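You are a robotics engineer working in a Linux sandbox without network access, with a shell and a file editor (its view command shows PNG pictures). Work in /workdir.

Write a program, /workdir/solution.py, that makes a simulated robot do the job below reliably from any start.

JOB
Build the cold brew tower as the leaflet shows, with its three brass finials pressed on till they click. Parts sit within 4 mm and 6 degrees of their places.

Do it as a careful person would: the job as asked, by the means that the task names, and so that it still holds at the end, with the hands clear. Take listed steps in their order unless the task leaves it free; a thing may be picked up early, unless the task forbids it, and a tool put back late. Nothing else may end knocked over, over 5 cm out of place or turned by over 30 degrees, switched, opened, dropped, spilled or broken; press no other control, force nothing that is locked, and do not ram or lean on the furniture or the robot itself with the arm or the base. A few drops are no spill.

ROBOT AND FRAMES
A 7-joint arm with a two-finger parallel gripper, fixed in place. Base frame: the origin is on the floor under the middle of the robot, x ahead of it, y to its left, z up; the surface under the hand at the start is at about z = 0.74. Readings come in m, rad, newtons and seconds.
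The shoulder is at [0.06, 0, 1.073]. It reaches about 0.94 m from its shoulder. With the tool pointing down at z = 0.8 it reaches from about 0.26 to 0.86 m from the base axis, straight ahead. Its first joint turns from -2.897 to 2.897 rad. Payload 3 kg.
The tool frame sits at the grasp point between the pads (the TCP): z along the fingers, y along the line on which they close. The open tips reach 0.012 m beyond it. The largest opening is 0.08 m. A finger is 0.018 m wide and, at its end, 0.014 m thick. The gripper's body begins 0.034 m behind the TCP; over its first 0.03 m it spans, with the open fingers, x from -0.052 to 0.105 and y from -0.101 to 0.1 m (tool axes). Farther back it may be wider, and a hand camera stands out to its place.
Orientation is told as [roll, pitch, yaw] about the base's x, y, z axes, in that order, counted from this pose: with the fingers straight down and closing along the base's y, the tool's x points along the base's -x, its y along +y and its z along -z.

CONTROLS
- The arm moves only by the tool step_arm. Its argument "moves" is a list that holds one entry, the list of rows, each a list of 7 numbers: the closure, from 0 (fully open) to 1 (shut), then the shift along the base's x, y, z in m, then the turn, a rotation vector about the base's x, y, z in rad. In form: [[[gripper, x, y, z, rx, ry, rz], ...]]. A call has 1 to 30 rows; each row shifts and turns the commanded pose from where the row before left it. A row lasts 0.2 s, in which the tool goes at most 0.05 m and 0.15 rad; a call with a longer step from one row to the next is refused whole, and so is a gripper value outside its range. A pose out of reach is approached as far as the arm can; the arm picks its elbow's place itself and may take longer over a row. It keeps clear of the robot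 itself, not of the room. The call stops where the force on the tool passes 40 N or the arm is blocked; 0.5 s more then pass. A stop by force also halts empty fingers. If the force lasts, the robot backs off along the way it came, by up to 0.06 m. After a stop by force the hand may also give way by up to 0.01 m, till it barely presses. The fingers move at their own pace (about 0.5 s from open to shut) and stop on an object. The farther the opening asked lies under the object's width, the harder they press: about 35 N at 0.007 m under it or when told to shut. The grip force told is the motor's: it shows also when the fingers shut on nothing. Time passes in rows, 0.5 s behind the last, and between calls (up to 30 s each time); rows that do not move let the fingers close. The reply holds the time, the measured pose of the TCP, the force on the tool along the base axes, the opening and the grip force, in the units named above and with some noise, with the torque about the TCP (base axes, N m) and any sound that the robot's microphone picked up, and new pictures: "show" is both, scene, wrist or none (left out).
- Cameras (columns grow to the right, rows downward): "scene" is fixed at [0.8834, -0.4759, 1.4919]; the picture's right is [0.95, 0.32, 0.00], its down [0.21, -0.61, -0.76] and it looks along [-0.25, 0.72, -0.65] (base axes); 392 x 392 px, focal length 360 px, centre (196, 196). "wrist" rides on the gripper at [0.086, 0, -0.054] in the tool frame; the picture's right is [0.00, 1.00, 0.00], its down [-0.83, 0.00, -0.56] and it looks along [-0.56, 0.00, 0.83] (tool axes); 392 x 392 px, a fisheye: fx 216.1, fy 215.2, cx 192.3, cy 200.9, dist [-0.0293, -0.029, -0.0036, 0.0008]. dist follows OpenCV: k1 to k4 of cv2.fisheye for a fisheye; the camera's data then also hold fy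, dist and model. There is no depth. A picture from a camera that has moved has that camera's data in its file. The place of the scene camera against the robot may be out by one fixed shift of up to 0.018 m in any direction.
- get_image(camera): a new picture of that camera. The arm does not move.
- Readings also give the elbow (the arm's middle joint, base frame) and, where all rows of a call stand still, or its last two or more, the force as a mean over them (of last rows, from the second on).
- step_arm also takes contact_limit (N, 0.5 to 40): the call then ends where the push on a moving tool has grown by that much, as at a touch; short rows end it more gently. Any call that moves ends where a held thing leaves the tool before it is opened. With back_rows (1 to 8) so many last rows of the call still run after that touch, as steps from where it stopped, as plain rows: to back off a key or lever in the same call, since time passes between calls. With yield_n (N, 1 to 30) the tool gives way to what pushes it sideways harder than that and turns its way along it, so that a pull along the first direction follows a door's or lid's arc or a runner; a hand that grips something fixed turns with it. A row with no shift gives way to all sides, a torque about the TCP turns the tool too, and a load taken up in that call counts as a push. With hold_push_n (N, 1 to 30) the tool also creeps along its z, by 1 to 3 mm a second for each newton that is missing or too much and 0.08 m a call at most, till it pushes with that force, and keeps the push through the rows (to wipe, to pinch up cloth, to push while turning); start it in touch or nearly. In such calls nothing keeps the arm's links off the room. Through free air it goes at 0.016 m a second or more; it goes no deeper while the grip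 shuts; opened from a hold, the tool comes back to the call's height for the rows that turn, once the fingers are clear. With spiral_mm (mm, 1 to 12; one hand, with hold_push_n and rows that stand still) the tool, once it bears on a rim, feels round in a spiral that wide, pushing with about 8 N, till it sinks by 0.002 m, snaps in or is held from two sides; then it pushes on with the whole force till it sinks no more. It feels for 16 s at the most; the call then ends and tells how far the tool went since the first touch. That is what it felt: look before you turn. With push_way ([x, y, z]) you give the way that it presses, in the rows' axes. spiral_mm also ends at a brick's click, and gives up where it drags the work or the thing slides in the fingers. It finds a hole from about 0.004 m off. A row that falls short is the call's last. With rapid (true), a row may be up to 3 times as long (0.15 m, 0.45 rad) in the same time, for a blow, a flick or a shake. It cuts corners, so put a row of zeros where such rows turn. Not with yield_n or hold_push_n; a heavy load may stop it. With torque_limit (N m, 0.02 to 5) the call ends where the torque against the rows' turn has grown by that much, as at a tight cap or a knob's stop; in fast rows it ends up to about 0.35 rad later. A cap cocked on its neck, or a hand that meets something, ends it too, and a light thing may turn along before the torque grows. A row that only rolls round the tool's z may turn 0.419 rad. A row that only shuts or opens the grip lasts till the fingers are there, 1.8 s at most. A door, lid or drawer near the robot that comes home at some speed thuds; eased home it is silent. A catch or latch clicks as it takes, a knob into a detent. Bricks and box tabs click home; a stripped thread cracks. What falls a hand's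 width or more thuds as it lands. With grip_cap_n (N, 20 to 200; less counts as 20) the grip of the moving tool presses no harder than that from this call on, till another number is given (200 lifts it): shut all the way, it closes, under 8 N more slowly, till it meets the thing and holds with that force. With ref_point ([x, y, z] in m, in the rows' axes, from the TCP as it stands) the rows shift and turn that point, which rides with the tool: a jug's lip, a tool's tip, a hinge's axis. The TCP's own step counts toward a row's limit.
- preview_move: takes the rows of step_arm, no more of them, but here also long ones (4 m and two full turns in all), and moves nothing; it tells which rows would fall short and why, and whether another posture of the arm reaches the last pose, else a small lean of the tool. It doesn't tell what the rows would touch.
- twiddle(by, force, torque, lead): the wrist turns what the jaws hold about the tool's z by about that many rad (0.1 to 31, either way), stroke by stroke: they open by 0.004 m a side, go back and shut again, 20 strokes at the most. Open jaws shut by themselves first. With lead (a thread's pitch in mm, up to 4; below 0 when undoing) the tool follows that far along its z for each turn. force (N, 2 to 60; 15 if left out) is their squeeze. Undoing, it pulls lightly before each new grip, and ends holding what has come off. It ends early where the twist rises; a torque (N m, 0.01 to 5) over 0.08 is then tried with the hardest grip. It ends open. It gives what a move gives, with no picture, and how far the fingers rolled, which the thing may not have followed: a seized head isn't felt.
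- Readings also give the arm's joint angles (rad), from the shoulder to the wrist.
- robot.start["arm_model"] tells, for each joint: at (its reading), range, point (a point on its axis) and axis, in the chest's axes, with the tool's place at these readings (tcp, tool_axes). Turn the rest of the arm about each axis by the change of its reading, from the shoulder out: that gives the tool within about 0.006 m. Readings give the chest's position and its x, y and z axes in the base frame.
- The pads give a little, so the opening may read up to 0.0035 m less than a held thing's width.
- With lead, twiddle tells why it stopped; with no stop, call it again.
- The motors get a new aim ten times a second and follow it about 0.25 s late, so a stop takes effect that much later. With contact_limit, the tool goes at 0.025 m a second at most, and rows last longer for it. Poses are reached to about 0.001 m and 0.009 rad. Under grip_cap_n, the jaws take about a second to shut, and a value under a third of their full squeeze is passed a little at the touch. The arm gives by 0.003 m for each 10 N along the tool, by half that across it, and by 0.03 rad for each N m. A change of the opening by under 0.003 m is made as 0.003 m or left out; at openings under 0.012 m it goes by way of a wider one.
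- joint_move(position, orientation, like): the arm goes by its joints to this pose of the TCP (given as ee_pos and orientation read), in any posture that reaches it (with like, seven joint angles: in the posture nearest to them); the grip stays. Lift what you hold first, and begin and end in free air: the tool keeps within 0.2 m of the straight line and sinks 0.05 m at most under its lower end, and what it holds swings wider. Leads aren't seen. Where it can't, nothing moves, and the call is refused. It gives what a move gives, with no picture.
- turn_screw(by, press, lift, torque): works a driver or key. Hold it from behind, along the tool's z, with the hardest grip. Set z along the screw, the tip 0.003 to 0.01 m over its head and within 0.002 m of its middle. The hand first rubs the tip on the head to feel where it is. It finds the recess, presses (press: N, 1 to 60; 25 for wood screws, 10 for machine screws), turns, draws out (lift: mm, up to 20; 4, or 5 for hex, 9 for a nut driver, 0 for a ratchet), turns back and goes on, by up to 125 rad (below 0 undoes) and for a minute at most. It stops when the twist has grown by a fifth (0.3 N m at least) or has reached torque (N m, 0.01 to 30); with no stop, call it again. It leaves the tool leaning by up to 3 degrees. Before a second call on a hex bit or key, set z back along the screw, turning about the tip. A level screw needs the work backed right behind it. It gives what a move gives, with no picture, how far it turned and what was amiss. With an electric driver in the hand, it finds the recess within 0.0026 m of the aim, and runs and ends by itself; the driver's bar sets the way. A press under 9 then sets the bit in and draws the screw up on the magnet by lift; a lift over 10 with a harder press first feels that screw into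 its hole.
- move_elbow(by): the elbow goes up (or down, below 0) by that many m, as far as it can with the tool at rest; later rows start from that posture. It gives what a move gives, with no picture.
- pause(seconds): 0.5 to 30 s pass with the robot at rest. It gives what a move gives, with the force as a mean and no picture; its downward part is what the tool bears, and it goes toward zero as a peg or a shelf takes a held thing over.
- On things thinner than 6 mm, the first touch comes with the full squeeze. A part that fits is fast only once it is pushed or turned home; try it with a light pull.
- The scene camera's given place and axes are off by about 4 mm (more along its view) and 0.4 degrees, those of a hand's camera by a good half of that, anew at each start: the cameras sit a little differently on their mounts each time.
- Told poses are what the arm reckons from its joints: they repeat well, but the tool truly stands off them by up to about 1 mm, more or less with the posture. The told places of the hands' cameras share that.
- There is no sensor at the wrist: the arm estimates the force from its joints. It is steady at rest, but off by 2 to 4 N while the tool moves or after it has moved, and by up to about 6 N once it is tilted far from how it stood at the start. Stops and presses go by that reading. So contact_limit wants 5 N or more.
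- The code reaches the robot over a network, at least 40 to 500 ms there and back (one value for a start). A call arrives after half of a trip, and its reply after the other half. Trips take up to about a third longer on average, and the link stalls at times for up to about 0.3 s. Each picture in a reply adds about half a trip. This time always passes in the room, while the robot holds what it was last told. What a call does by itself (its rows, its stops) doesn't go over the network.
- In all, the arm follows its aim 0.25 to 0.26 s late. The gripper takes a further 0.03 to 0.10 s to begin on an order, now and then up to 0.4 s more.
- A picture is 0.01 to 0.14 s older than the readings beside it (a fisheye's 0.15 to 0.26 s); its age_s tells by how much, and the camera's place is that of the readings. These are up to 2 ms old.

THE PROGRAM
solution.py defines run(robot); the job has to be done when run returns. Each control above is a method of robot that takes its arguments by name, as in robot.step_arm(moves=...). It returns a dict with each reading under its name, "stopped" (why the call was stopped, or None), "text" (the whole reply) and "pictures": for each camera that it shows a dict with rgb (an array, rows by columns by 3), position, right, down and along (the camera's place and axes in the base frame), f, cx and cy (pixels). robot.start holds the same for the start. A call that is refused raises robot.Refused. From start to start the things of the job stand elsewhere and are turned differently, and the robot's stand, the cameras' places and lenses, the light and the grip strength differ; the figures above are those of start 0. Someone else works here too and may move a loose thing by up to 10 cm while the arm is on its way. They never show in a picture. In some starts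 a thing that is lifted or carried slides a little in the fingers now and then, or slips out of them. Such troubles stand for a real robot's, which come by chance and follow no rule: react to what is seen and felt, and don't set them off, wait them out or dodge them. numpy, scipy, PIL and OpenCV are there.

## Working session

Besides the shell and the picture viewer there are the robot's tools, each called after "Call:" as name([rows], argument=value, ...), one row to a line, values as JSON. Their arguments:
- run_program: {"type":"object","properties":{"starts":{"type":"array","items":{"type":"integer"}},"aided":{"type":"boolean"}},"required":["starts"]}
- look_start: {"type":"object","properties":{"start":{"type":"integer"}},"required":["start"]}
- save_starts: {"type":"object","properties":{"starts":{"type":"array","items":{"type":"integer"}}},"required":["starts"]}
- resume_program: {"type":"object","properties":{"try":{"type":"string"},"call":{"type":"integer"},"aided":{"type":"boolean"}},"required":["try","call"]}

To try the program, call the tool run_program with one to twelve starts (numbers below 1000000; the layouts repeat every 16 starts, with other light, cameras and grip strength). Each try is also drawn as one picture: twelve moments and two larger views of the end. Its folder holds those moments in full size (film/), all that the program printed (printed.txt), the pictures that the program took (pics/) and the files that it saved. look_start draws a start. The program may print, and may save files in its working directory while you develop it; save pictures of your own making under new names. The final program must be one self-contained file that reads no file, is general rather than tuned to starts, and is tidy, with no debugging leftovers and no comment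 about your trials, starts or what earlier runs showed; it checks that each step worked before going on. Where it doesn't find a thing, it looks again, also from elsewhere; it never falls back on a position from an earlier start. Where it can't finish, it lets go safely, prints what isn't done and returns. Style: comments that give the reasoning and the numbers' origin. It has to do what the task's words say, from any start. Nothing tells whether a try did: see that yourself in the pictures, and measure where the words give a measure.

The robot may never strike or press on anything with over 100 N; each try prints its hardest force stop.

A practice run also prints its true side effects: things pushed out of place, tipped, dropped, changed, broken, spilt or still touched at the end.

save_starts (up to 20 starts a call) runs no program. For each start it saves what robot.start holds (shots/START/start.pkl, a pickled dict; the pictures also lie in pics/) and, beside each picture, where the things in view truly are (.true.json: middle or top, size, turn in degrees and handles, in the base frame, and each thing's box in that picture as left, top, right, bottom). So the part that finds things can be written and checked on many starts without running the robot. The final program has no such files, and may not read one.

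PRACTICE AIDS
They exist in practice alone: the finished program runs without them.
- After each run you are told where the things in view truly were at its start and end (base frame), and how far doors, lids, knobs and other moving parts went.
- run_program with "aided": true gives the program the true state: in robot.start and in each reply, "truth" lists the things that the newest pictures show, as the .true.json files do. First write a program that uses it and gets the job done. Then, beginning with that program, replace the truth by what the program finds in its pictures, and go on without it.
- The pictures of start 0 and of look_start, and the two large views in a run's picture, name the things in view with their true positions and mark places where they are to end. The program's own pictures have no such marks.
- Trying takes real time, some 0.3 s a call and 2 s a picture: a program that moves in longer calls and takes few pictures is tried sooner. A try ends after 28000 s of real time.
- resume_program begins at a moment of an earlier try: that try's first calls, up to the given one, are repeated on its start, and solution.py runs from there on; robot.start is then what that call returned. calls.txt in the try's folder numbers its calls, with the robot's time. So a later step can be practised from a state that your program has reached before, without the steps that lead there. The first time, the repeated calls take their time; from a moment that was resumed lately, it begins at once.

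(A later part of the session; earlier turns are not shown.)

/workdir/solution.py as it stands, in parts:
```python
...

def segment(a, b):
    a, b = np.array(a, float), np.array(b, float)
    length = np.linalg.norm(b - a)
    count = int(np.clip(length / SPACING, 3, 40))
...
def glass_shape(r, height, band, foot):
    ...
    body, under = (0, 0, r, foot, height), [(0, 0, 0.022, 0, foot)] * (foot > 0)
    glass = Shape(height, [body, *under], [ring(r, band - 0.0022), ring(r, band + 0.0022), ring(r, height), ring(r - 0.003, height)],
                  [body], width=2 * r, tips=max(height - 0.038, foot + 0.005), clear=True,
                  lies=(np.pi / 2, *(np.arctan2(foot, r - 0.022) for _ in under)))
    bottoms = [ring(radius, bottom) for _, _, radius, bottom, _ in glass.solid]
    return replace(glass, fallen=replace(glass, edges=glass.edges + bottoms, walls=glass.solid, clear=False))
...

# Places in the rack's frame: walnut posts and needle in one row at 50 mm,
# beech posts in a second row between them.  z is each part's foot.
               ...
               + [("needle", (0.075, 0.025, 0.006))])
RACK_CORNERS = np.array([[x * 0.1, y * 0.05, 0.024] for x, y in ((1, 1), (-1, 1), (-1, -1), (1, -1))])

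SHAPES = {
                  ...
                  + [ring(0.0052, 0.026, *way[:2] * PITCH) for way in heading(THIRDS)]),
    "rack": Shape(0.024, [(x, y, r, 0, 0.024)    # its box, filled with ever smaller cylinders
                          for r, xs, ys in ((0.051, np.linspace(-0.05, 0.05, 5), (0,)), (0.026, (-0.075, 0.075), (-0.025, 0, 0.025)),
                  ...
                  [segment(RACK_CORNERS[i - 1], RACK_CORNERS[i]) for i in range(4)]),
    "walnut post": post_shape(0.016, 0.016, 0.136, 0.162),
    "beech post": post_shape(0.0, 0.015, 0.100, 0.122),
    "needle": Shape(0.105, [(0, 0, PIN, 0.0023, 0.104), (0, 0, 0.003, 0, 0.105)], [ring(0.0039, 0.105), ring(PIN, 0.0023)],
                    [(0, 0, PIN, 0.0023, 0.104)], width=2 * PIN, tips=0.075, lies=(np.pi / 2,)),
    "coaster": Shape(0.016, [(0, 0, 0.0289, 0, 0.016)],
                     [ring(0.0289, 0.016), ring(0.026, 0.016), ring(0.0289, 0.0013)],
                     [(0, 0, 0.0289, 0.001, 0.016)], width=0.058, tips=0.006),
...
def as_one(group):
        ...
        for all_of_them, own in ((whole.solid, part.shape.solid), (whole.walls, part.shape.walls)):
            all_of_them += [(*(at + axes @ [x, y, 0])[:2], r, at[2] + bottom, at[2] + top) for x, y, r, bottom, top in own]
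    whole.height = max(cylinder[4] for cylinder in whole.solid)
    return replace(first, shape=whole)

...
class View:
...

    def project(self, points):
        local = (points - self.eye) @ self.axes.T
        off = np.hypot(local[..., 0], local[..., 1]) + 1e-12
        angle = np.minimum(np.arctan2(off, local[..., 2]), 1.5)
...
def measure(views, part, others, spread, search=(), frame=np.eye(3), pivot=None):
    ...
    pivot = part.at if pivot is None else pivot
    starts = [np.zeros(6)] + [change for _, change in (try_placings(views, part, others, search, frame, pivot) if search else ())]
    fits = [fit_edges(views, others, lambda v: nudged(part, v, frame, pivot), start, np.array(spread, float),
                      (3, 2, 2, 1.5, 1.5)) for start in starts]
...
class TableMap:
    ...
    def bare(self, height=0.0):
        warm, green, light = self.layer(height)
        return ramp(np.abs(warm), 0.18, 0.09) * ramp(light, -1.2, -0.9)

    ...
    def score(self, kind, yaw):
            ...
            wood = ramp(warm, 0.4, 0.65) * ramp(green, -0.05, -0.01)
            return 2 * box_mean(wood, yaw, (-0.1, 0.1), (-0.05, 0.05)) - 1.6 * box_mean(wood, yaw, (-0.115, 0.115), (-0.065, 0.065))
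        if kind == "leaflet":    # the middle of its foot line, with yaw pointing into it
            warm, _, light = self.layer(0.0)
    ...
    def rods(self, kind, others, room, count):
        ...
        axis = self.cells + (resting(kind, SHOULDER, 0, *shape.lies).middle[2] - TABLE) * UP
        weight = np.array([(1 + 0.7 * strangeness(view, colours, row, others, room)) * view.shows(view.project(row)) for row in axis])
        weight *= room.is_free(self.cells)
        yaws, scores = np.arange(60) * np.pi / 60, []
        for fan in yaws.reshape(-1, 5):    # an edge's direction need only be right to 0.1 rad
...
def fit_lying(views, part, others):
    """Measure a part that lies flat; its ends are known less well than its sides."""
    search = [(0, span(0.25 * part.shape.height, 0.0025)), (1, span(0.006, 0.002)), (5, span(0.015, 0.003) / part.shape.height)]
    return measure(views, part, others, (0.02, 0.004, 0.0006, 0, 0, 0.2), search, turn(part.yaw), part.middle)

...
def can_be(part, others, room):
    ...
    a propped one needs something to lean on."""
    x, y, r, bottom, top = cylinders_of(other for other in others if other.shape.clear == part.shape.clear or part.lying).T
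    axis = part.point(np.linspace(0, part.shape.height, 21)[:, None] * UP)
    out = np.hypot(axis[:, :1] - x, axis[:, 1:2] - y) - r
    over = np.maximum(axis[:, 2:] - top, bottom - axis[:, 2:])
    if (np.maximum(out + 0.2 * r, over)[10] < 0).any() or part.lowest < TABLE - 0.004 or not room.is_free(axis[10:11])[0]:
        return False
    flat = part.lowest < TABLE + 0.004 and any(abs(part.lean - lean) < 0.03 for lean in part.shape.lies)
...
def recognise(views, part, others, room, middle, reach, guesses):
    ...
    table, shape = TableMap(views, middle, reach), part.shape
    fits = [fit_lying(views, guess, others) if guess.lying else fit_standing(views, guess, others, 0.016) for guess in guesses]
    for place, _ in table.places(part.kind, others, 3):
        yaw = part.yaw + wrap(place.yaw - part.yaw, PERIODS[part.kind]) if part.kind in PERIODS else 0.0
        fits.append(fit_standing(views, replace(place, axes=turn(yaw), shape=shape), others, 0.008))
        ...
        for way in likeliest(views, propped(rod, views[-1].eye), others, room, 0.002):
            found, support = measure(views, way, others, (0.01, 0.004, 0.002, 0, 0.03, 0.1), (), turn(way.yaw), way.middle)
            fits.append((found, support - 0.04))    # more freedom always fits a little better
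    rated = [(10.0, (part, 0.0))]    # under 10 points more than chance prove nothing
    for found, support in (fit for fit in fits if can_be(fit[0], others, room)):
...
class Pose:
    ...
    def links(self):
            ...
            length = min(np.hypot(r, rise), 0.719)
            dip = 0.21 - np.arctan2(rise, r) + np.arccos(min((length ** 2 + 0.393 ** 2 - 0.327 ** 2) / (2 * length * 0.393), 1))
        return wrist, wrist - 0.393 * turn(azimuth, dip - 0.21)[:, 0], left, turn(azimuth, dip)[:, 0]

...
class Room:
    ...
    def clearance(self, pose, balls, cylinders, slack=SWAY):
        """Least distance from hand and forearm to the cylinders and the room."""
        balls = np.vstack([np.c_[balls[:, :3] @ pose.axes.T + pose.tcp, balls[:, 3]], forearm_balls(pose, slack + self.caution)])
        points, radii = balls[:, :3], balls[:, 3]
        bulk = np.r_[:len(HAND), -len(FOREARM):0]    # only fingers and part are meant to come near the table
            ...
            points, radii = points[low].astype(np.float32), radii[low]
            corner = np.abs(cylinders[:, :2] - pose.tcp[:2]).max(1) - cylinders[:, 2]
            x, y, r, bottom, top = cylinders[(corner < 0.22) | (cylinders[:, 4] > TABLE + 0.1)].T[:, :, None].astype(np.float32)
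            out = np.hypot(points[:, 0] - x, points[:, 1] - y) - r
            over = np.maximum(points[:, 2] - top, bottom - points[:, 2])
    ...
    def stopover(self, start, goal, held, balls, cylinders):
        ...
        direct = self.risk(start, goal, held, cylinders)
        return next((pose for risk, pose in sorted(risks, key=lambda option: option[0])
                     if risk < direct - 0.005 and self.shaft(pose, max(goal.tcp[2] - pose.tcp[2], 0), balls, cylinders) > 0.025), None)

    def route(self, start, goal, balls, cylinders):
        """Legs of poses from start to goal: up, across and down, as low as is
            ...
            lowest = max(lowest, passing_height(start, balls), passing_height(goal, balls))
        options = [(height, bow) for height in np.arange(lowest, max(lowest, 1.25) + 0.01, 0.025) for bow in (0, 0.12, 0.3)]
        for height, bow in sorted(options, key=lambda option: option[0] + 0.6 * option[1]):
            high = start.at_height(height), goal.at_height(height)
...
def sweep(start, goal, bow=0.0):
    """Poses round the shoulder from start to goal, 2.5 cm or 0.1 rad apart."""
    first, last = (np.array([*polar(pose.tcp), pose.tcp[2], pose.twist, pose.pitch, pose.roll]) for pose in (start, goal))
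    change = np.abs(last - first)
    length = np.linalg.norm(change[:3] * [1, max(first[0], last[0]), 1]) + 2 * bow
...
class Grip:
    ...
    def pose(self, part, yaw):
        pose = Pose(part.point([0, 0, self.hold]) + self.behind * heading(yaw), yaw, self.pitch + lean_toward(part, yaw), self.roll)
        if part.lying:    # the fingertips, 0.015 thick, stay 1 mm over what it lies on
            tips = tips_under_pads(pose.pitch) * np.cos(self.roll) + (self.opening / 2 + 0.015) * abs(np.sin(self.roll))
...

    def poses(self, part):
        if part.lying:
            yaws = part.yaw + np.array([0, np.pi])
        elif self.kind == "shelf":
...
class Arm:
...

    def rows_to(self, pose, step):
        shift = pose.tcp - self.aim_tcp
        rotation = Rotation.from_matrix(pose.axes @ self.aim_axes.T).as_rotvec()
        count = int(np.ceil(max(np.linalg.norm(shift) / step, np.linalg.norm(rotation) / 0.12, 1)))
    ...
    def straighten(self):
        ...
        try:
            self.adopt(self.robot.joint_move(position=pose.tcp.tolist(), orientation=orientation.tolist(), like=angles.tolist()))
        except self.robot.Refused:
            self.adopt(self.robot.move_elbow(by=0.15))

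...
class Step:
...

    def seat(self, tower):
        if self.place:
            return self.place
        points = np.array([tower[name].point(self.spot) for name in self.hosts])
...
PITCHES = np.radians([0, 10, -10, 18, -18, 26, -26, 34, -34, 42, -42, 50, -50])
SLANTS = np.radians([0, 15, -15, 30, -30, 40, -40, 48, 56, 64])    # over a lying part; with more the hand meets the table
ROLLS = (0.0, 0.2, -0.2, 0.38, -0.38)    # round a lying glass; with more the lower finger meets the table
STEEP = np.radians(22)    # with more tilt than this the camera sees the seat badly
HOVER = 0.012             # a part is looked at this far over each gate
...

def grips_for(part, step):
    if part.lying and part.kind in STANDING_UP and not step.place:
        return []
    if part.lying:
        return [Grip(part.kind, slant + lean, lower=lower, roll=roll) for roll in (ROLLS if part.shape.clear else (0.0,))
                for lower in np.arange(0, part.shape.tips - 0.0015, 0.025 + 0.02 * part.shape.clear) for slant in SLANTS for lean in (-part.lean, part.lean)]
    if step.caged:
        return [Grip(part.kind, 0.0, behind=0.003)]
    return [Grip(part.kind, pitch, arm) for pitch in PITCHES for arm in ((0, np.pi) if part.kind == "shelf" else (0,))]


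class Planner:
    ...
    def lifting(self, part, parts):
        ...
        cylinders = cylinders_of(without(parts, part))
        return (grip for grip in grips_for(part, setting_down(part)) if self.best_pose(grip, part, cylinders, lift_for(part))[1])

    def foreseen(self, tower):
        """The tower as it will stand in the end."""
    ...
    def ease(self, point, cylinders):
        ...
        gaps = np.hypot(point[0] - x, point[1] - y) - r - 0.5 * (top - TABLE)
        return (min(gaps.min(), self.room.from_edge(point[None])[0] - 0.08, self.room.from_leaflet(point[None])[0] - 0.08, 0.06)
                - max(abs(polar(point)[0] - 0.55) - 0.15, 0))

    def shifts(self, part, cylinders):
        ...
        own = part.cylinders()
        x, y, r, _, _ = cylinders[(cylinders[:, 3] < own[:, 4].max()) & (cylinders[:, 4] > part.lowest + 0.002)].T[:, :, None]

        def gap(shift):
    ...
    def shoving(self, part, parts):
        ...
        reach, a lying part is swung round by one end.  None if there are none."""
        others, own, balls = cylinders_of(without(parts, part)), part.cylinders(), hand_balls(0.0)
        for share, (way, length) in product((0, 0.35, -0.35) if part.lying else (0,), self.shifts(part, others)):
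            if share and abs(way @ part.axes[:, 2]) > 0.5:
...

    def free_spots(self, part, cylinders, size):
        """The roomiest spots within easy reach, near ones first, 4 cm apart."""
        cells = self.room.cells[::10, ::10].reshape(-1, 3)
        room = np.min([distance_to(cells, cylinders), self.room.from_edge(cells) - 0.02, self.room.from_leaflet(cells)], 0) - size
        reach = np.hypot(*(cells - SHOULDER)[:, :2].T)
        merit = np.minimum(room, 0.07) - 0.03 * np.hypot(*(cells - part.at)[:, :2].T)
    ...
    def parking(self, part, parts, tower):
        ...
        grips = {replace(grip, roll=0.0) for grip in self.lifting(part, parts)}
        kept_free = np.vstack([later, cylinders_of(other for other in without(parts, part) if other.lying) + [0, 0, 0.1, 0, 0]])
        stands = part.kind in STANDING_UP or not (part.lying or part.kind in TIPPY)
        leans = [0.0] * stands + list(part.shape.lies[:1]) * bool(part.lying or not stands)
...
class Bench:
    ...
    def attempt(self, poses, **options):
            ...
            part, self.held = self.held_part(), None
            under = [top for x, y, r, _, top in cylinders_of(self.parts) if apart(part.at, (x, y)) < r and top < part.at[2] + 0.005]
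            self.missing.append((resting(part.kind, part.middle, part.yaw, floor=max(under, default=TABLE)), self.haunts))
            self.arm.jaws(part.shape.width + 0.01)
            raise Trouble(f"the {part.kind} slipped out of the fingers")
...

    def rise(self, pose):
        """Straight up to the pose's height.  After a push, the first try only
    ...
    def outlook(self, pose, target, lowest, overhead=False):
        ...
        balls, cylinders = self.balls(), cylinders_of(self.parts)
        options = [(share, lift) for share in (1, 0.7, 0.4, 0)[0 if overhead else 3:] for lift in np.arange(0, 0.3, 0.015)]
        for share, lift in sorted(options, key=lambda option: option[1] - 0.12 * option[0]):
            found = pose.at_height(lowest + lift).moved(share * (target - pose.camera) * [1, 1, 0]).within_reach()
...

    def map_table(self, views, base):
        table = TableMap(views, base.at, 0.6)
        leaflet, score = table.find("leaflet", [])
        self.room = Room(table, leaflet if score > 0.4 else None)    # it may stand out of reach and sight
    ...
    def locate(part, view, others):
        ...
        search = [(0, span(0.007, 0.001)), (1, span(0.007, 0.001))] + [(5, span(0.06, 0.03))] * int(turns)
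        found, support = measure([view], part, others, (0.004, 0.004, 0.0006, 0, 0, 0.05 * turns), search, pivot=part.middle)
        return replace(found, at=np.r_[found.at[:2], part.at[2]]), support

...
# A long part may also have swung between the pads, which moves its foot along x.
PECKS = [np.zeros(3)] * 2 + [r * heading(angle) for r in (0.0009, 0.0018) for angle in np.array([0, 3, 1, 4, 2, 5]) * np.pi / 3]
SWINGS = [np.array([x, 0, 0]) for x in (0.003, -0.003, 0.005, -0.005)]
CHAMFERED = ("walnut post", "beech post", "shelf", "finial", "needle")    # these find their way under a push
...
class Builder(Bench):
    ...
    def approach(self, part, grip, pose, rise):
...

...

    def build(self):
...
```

```bash
cd /workdir; cp -r src dev/src_v8a_backup; cd dev; cat > e_.py <<'EOF'
from ed import F
a=F('a')
a.between('''    glass = Shape(height, [body, *under],''','''    bottoms =''','''    edges = [ring(r, band - 0.0022), ring(r, band + 0.0022), ring(r, height), ring(r - 0.003, height)]
    glass = Shape(height, [body, *under], edges, [body], width=2 * r, tips=max(height - 0.038, foot + 0.005),
                  clear=True, lies=(np.pi / 2, *(np.arctan2(foot, r - 0.022) for _ in under)))
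''')
a.between('''    "rack": Shape(0.024,''','''    "walnut post":''','''    "rack": rack_shape(),
''')
a.sub('''RACK_CORNERS = np.array([[x * 0.1, y * 0.05, 0.024] for x, y in ((1, 1), (-1, 1), (-1, -1), (1, -1))])
''','')
a.sub('''# Places in the rack's frame''','''def rack_shape():
    """A board of 200 by 100 by 24 mm, filled with ever smaller cylinders."""
    corners = np.array([[x * 0.1, y * 0.05, 0.024] for x, y in ((1, 1), (-1, 1), (-1, -1), (1, -1))])
    grids = ((0.051, np.linspace(-0.05, 0.05, 5), (0,)),
             (0.026, (-0.075, 0.075), (-0.025, 0, 0.025)),
             (0.011, (-0.091, 0.091), (-0.041, 0.041)))
    return Shape(0.024, [(x, y, r, 0, 0.024) for r, xs, ys in grids for x in xs for y in ys],
                 [segment(corners[i - 1], corners[i]) for i in range(4)])


# Places in the rack's frame''')
a.between('''    "needle": Shape(0.105''','''    "coaster"''','''    "needle": Shape(0.105, [(0, 0, PIN, 0.0023, 0.104), (0, 0, 0.003, 0, 0.105)],
                    [ring(0.0039, 0.105), ring(PIN, 0.0023)], [(0, 0, PIN, 0.0023, 0.104)],
                    width=2 * PIN, tips=0.075, lies=(np.pi / 2,)),
''')
a.sub('''            all_of_them += [(*(at + axes @ [x, y, 0])[:2], r, at[2] + bottom, at[2] + top) for x, y, r, bottom, top in own]
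''','''            all_of_them += [(*(at + axes @ [x, y, 0])[:2], r, at[2] + bottom, at[2] + top)
                            for x, y, r, bottom, top in own]
''')
a.sub('''def segment(a, b):
''','''def segment(a, b):
    """Points and tangents of a straight edge."""
''')

b=F('b')
b.sub('''    starts = [np.zeros(6)] + [change for _, change in (try_placings(views, part, others, search, frame, pivot) if search else ())]
''','''    placings = try_placings(views, part, others, search, frame, pivot) if search else ()
    starts = [np.zeros(6)] + [change for _, change in placings]
''')
b.sub('''    def project(self, points):
''','''    def project(self, points):
        """Pixel positions of points, by OpenCV's pinhole or fisheye model."""
''')

c=F('c')
c.sub('''            return 2 * box_mean(wood, yaw, (-0.1, 0.1), (-0.05, 0.05)) - 1.6 * box_mean(wood, yaw, (-0.115, 0.115), (-0.065, 0.065))
''','''            return (2 * box_mean(wood, yaw, (-0.1, 0.1), (-0.05, 0.05))
                    - 1.6 * box_mean(wood, yaw, (-0.115, 0.115), (-0.065, 0.065)))
''')
c.sub('''        weight = np.array([(1 + 0.7 * strangeness(view, colours, row, others, room)) * view.shows(view.project(row)) for row in axis])
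''','''        weight = np.array([(1 + 0.7 * strangeness(view, colours, row, others, room)) * view.shows(view.project(row))
                           for row in axis])
''')
c.sub('''    search = [(0, span(0.25 * part.shape.height, 0.0025)), (1, span(0.006, 0.002)), (5, span(0.015, 0.003) / part.shape.height)]
''','''    length = part.shape.height
    search = [(0, span(0.25 * length, 0.0025)), (1, span(0.006, 0.002)), (5, span(0.015, 0.003) / length)]
''')
c.sub('''    x, y, r, bottom, top = cylinders_of(other for other in others if other.shape.clear == part.shape.clear or part.lying).T
''','''    rivals = [other for other in others if other.shape.clear == part.shape.clear or part.lying]
    x, y, r, bottom, top = cylinders_of(rivals).T
''')
c.sub('''    if (np.maximum(out + 0.2 * r, over)[10] < 0).any() or part.lowest < TABLE - 0.004 or not room.is_free(axis[10:11])[0]:
''','''    middle_taken = (np.maximum(out + 0.2 * r, over)[10] < 0).any()
    if middle_taken or part.lowest < TABLE - 0.004 or not room.is_free(axis[10:11])[0]:
''')
c.sub('''    fits = [fit_lying(views, guess, others) if guess.lying else fit_standing(views, guess, others, 0.016) for guess in guesses]
''','''    fits = [fit_lying(views, guess, others) if guess.lying else fit_standing(views, guess, others, 0.016)
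            for guess in guesses]
''')
c.sub('''            found, support = measure(views, way, others, (0.01, 0.004, 0.002, 0, 0.03, 0.1), (), turn(way.yaw), way.middle)
''','''            found, support = measure(views, way, others, (0.01, 0.004, 0.002, 0, 0.03, 0.1),
                                     frame=turn(way.yaw), pivot=way.middle)
''')
c.sub('''        warm, green, light = self.layer(height)
        return ramp(np.abs(warm)''','''        warm, _, light = self.layer(height)
        return ramp(np.abs(warm)''')

d=F('d')
d.sub('''            dip = 0.21 - np.arctan2(rise, r) + np.arccos(min((length ** 2 + 0.393 ** 2 - 0.327 ** 2) / (2 * length * 0.393), 1))
''','''            at_wrist = np.arccos(min((length ** 2 + 0.393 ** 2 - 0.327 ** 2) / (2 * length * 0.393), 1))
            dip = 0.21 - np.arctan2(rise, r) + at_wrist
''')
d.sub('''        balls = np.vstack([np.c_[balls[:, :3] @ pose.axes.T + pose.tcp, balls[:, 3]], forearm_balls(pose, slack + self.caution)])
''','''        hand = np.c_[balls[:, :3] @ pose.axes.T + pose.tcp, balls[:, 3]]
        balls = np.vstack([hand, forearm_balls(pose, slack + self.caution)])
''')
d.sub('''            corner = np.abs(cylinders[:, :2] - pose.tcp[:2]).max(1) - cylinders[:, 2]
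            x, y, r, bottom, top = cylinders[(corner < 0.22) | (cylinders[:, 4] > TABLE + 0.1)].T[:, :, None].astype(np.float32)
''','''            # The hand spans 0.22 from the TCP at most; beyond that only tall things can meet the forearm.
            near = np.abs(cylinders[:, :2] - pose.tcp[:2]).max(1) - cylinders[:, 2] < 0.22
            x, y, r, bottom, top = cylinders[near | (cylinders[:, 4] > TABLE + 0.1)].T[:, :, None].astype(np.float32)
''')
d.between('''        return next((pose for risk, pose in sorted(risks''','''    def route''','''        for risk, pose in sorted(risks, key=lambda option: option[0]):
            if risk < direct - 0.005 and self.shaft(pose, max(goal.tcp[2] - pose.tcp[2], 0), balls, cylinders) > 0.025:
                return pose
        return None

''')
d.sub('''        options = [(height, bow) for height in np.arange(lowest, max(lowest, 1.25) + 0.01, 0.025) for bow in (0, 0.12, 0.3)]
''','''        options = product(np.arange(lowest, max(lowest, 1.25) + 0.01, 0.025), (0, 0.12, 0.3))    # the tower ends at 1.1
''')
d.sub('''    first, last = (np.array([*polar(pose.tcp), pose.tcp[2], pose.twist, pose.pitch, pose.roll]) for pose in (start, goal))
''','''    first, last = (np.array([*polar(end.tcp), end.tcp[2], end.twist, end.pitch, end.roll]) for end in (start, goal))
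''')
d.sub('''        pose = Pose(part.point([0, 0, self.hold]) + self.behind * heading(yaw), yaw, self.pitch + lean_toward(part, yaw), self.roll)
''','''        """The tool's pose for this grip on the part."""
        pads = part.point([0, 0, self.hold]) + self.behind * heading(yaw)
        pose = Pose(pads, yaw, self.pitch + lean_toward(part, yaw), self.roll)
''')
d.sub('''    def poses(self, part):
''','''    def poses(self, part):
        """From all sides that the part allows; for a round one every 10 degrees."""
''')

e=F('e')
e.sub('''            self.adopt(self.robot.joint_move(position=pose.tcp.tolist(), orientation=orientation.tolist(), like=angles.tolist()))
''','''            self.adopt(self.robot.joint_move(position=pose.tcp.tolist(), orientation=orientation.tolist(),
                                             like=angles.tolist()))
''')
e.sub('''    def rows_to(self, pose, step):
''','''    def rows_to(self, pose, step):
        """Equal rows of at most step and 0.12 rad (0.15 are allowed)."""
''')

f=F('f')
f.sub('''SLANTS = np.radians([0, 15, -15, 30, -30, 40, -40, 48, 56, 64])    # over a lying part; with more the hand meets the table
ROLLS = (0.0, 0.2, -0.2, 0.38, -0.38)    # round a lying glass; with more the lower finger meets the table
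''','''# Over a lying part, and round a lying glass; with more, hand or finger meets the table.
SLANTS = np.radians([0, 15, -15, 30, -30, 40, -40, 48, 56, 64])
ROLLS = (0.0, 0.2, -0.2, 0.38, -0.38)
''')
f.between('''def grips_for(part, step):''','''    if step.caged:
        return [Grip''','''def grips_for(part, step):
    """All grips by which the part could be brought to the step's seat."""
    if part.lying and part.kind in STANDING_UP and not step.place:
        return []
    if part.lying:
        rolls = ROLLS if part.shape.clear else (0.0,)
        lowers = np.arange(0, part.shape.tips - 0.0015, 0.025 + 0.02 * part.shape.clear)
        return [Grip(part.kind, slant + lean, lower=lower, roll=roll)
                for roll, lower, slant, lean in product(rolls, lowers, SLANTS, (-part.lean, part.lean))]
''')
f.sub('''        return (grip for grip in grips_for(part, setting_down(part)) if self.best_pose(grip, part, cylinders, lift_for(part))[1])
''','''        return (grip for grip in grips_for(part, setting_down(part))
                if self.best_pose(grip, part, cylinders, lift_for(part))[1])
''')
f.sub('''        return (min(gaps.min(), self.room.from_edge(point[None])[0] - 0.08, self.room.from_leaflet(point[None])[0] - 0.08, 0.06)
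                - max(abs(polar(point)[0] - 0.55) - 0.15, 0))
''','''        border = min(self.room.from_edge(point[None])[0], self.room.from_leaflet(point[None])[0])
        return min(gaps.min(), border - 0.08, 0.06) - max(abs(polar(point)[0] - 0.55) - 0.15, 0)
''')
f.sub('''        x, y, r, _, _ = cylinders[(cylinders[:, 3] < own[:, 4].max()) & (cylinders[:, 4] > part.lowest + 0.002)].T[:, :, None]
''','''        at_its_height = (cylinders[:, 3] < own[:, 4].max()) & (cylinders[:, 4] > part.lowest + 0.002)
        x, y, r, _, _ = cylinders[at_its_height].T[:, :, None]
''')
f.between('''        others, own, balls = cylinders_of(without(parts, part)), part.cylinders(), hand_balls(0.0)
        for share,''','''    def free_spots''','''        others, own = cylinders_of(without(parts, part)), part.cylinders()
        for share, (way, length) in product((0, 0.35, -0.35) if part.lying else (0,), self.shifts(part, others)):
            if share and abs(way @ part.axes[:, 2]) > 0.5:    # the fingers would slide along it
                continue
            touch = (part.middle + share * part.shape.height * part.axes[:, 2])[:2]
            along, aside = ((own[:, :2] - touch) @ [way[:2], [way[1], -way[0]]]).T
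            rear = (own[:, 2] - along)[np.abs(aside) < own[:, 2] + 0.009].max() + 0.009    # half a fingertip
            for pitch, twist in product((0, -0.35, 0.5, 0.8, 1.05), sorted(np.arange(-4, 9) * np.pi / 8, key=abs)):
                pose = facing(np.r_[touch, part.lowest + 0.003 + tips_under_pads(pitch)] - rear * way, twist, pitch)
                pose = pose.moved(-0.003 * pose.axes[:, 2])
                # Fingers that hang far over the part would jam it against the table.
                if pitch * heading(pose.yaw) @ way <= 0.55 and (stroke := self.stroke(pose, way, length, own, others)):
                    return stroke
        return None

    def stroke(self, touch, way, length, own, others):
        """The ends of a push that meets the part (own) at the pose touch; None if the
        hand cannot come down behind it, or would brush the others."""
        balls, end = hand_balls(0.0), touch.moved(length * way)
        if self.room.shaft(end, SHOVE_RISE, balls, others) < 0.002:
            return None
        for back in np.arange(0.006, 0.05, 0.006):
            start = touch.moved(-back * way)
            if self.room.shaft(start, SHOVE_RISE, balls, own) > 0.003:
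                clear = all(self.room.shaft(start.moved(along * way), SHOVE_RISE * (along == 0), balls, others) > 0.002
                            for along in np.arange(0, back + length, 0.01))
                return (start, end) if clear else None
        return None

''')
f.sub('''        room = np.min([distance_to(cells, cylinders), self.room.from_edge(cells) - 0.02, self.room.from_leaflet(cells)], 0) - size
''','''        border = np.minimum(self.room.from_edge(cells) - 0.02, self.room.from_leaflet(cells))
        room = np.minimum(distance_to(cells, cylinders), border) - size
''')
f.sub('''        kept_free = np.vstack([later, cylinders_of(other for other in without(parts, part) if other.lying) + [0, 0, 0.1, 0, 0]])
''','''        fallen = cylinders_of(other for other in without(parts, part) if other.lying)
        kept_free = np.vstack([later, fallen + [0, 0, 0.1, 0, 0]])    # these will need room for a tilted hand
''')
f.sub('''    def seat(self, tower):
''','''    def seat(self, tower):
        """The part as it is to rest; a shelf takes its turn from its three posts."""
''')

g=F('g')
g.between('''            under = [top for x, y, r, _, top in cylinders_of(self.parts)''','''            self.arm.jaws(part.shape.width + 0.01)''','''            floor = max((top for x, y, r, _, top in cylinders_of(self.parts)
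                         if apart(part.at, (x, y)) < r and top < part.at[2] + 0.005), default=TABLE)
            self.missing.append((resting(part.kind, part.middle, part.yaw, floor=floor), self.haunts))
''')
g.sub('''        options = [(share, lift) for share in (1, 0.7, 0.4, 0)[0 if overhead else 3:] for lift in np.arange(0, 0.3, 0.015)]
''','''        options = product((1, 0.7, 0.4, 0) if overhead else (0,), np.arange(0, 0.3, 0.015))
''')
g.sub('''        found, support = measure([view], part, others, (0.004, 0.004, 0.0006, 0, 0, 0.05 * turns), search, pivot=part.middle)
''','''        spread = (0.004, 0.004, 0.0006, 0, 0, 0.05 * turns)
        found, support = measure([view], part, others, spread, search, pivot=part.middle)
''')
g.sub('''    def map_table(self, views, base):
''','''    def map_table(self, views, base):
        """Find the leaflet, the rack and the loose parts round the base."""
''')

h=F('h')
h.sub('''PECKS = [np.zeros(3)] * 2 + [r * heading(angle) for r in (0.0009, 0.0018) for angle in np.array([0, 3, 1, 4, 2, 5]) * np.pi / 3]
''','''PECKS = [np.zeros(3)] * 2 + [r * heading(sixth * np.pi / 3) for r in (0.0009, 0.0018) for sixth in (0, 3, 1, 4, 2, 5)]
''')
h.sub('''        view = self.look(self.outlook(pose, part.point([0, 0, grip.hold]), pose.tcp[2] + rise, not slender) or pose.moved(rise * UP))
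''','''        outlook = self.outlook(pose, part.point([0, 0, grip.hold]), pose.tcp[2] + rise, overhead=not slender)
        view = self.look(outlook or pose.moved(rise * UP))
''')
h.sub('''        why = self.attempt([pose], step=0.005, contact_limit=TOUCH) and self.attempt([pose], step=0.005, contact_limit=TOUCH)
''','''        why = self.feel(pose) and self.feel(pose)
''')
h.sub('''        crowd = np.exp(-((edge[:, None] - edge) ** 2).sum(-1) / 2).sum(1)    # rings seen edge-on must not all claim one edge
''','''        # Rings that are seen edge-on must not all claim the same edge.
        crowd = np.exp(-((edge[:, None] - edge) ** 2).sum(-1) / 2).sum(1)
''')
h.sub('''            self.go([pose.moved(miss)] if size > 0.0012 else [pose.moved(-0.0015 * miss / size)] * 2 + [pose.moved(0.6 * miss)])
''','''            if size > 0.0012:
                self.go([pose.moved(miss)])
            else:
                self.go([pose.moved(-0.0015 * miss / size)] * 2 + [pose.moved(0.6 * miss)])
''')
h.sub('''                found, support = measure([view], host, others, (0.002, 0.002, 0.0007, 0, 0, 0.02 * (host.kind in ("base", "shelf"))),
                                         [(0, span(0.003, 0.001)), (1, span(0.003, 0.001))])
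''','''                spread = (0.002, 0.002, 0.0007, 0, 0, 0.02 * (host.kind in PERIODS))
                found, support = measure([view], host, others, spread, [(0, span(0.003, 0.001)), (1, span(0.003, 0.001))])
'''.replace('''                found, support = measure([view], host, others, spread, [(0, span(0.003, 0.001)), (1, span(0.003, 0.001))])
''','''                search = [(0, span(0.003, 0.001)), (1, span(0.003, 0.001))]
                found, support = measure([view], host, others, spread, search)
'''))
h.sub('''                self.attempt([self.arm.pose.moved((TABLE - self.held_part().lowest - 0.005) * UP)], step=0.005, contact_limit=TOUCH)
''','''                self.feel(self.arm.pose.moved((TABLE - self.held_part().lowest - 0.005) * UP))
''')
h.sub('''        self.attempt([hover], step=0.005, contact_limit=TOUCH)
''','''        self.feel(hover)
''')
h.sub('''        found, support = measure([view], in_room(held, tcp, axes), self.parts, spread, search, level, tcp)
''','''        found, _ = measure([view], in_room(held, tcp, axes), self.parts, spread, search, level, tcp)
''')
h.sub("in_room(held, tcp, axes), found, support, self.parts, level)  #dev","in_room(held, tcp, axes), found, _, self.parts, level)  #dev")
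h.sub('''def run(robot):
''','''def run(robot):
    """Build; however that ends, free the hand and withdraw it; then tell what is left."""
''')
h.sub('''    def build(self):
''','''    def build(self):
        """The base is the leaflet's first step and is built on where it stands."""
''')
g=F('g')
g.sub('''    def rise(self, pose):''','''    def feel(self, pose):
        """Toward the pose as fast as a guarded move may go, till something is touched."""
        return self.attempt([pose], step=0.005, contact_limit=TOUCH)

    def rise(self, pose):''')
EOF
python3 e_.py; cd ..; python3 dev/build.py final; python3 dev/lint.py; awk 'length>120{print NR": "$0}' solution.py; sed -n 1,3p solution.py; grep -n "^def rack_shape" -B4 -A22 solution.py; tail -75 solution.py
```

```text
2316 lines
  no doc __init__
  no doc __init__
  no doc __init__
  no doc __init__
  no doc __init__
2316 lines; over 120: 0 over 130: 0 max 120
"""Build the cold brew tower in the order of the leaflet.

The wrist camera maps the table and is calibrated on the round base.  Every
180-        solid += [(*way[:2] * r, half, 0, top) for r in (0.043, 0.055, PITCH)]
181-    return Shape(top, solid, edges, width=2 * half, tips=0.002)
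182-
183-
184:def rack_shape():
185-    """A board of 200 by 100 by 24 mm, filled with ever smaller cylinders."""
186-    corners = np.array([[x * 0.1, y * 0.05, 0.024] for x, y in ((1, 1), (-1, 1), (-1, -1), (1, -1))])
187-    grids = ((0.051, np.linspace(-0.05, 0.05, 5), (0,)),
188-             (0.026, (-0.075, 0.075), (-0.025, 0, 0.025)),
189-             (0.011, (-0.091, 0.091), (-0.041, 0.041)))
190-    return Shape(0.024, [(x, y, r, 0, 0.024) for r, xs, ys in grids for x in xs for y in ys],
191-                 [segment(corners[i - 1], corners[i]) for i in range(4)])
192-
193-
194-# Places in the rack's frame: walnut posts and needle in one row at 50 mm,
195-# beech posts in a second row between them.  z is each part's foot.
196-RACK_PLACES = ([("walnut post", (x, 0.025, 0.008)) for x in (0.025, -0.025, -0.075)]
197-               + [("beech post", (x, -0.025, 0.024)) for x in (0.05, 0.0, -0.05)]
198-               + [("needle", (0.075, 0.025, 0.006))])
199-
200-SHAPES = {
201-    "base": Shape(0.026, [(0, 0, 0.09, 0.004, 0.026)],
202-                  [ring(0.09, 0.026), ring(0.09, 0.004), ring(0.03, 0.026)]
203-                  + [ring(0.0052, 0.026, *way[:2] * PITCH) for way in heading(THIRDS)]),
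204-    "rack": rack_shape(),
205-    "walnut post": post_shape(0.016, 0.016, 0.136, 0.162),
206-    "beech post": post_shape(0.0, 0.015, 0.100, 0.122),
        self.changed = False

    def do(self, step):
        """One step of the leaflet, from whatever state an earlier trouble has left."""
        self.put_back()
        while self.missing:
            self.find_again(*self.missing[0])
            self.missing.pop(0)
        if step.name not in self.tower:
            self.make_room(step)
            self.take(loose(step.kind, self.parts), step)
            self.clicks_before = self.arm.clicks
            self.tower[step.name] = self.put(step)
        if step.kind == "finial" and not self.press_home(self.tower[step.name], self.clicks_before):
            self.undone.append(f"{step.name} did not click")

    def insist(self, name, action, *arguments):
        """Begin an action again after each trouble, six times at the most."""
        for _ in range(6):
            try:
                return action(*arguments)
            except FAULTS as trouble:
                print(f"{name}: {trouble}")
            if self.arm.crashes:
                raise Trouble("a glass has broken")
        raise Trouble(f"gave up on the {name}")

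    def build(self):
        """The base is the leaflet's first step and is built on where it stands."""
        self.insist("survey", self.survey)
        self.insist("calibration", self.refine_mount)
        self.planner = Planner(self.room, self.steps)
        for step in self.steps:
            self.insist(step.name, self.do, step)

    def let_go(self):
        """Free the hand: put the part back, or else lower it until it touches."""
        try:
            self.put_back()
        except FAULTS:
            if self.held:
                self.feel(self.arm.pose.moved((TABLE - self.held_part().lowest - 0.005) * UP))
                self.held, self.way_out = None, self.arm.tcp[2] + 0.08
                self.arm.jaws(self.grip.opening)

    def stand_back(self):
        """Withdraw the hand, with a last look at the whole tower."""
        tower = as_one(list(self.tower.values()))
        pose = facing(tower.at - 0.12 * heading(polar(tower.at)[1]), 0.0)
        view = self.look(self.outlook(pose, tower.middle, tower.at[2] + tower.shape.height + 0.06))
        if self.locate(tower, view, without(self.parts, *self.tower.values()))[1] < SEEN:
            self.undone.append("the tower does not look as it was built")


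def centred(held):
    """Once a part is free, the jaws centre it and square it to the pads."""
    axis = held.axes[:, 2] * [1, 0, 1]
    squared = Rotation.from_rotvec(np.cross(held.axes[:, 2], axis)).as_matrix() @ held.axes
    return replace(held, at=held.at * [1, 0, 1], axes=squared)


def run(robot):
    """Build; however that ends, free the hand and withdraw it; then tell what is left."""
    builder = Builder(robot)
    for phase in (builder.build, builder.let_go, builder.stand_back):
        try:
            phase()
        except (*FAULTS, robot.Refused) as trouble:
            builder.undone.append(str(trouble))
        if builder.room is None:
            break
    left = [step.name for step in builder.steps if step.name not in builder.tower]
    if left:
        builder.undone.append("still to be placed: " + ", ".join(left))
    print("Not done: " + "; ".join(builder.undone) if builder.undone else "The tower is built.")
```

```bash
cd /workdir; python3 dev/build.py; cd dev; OMP_NUM_THREADS=1 python3 t46.py
```

```text
2496 lines
0.105
plan None 0.06426811218261719
clearing None 0.9756860733032227
(array([0.549, 0.5  , 0.758]), array([0.492, 0.533, 0.758]), np.float64(1.1845182019933955), 0.5) 3.955993413925171
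now [0.482 0.497] 1.576071232630975
plan None 0.11472535133361816
clearing ('needle', array([0.303, 0.489, 0.745])) 0.29535341262817383
```

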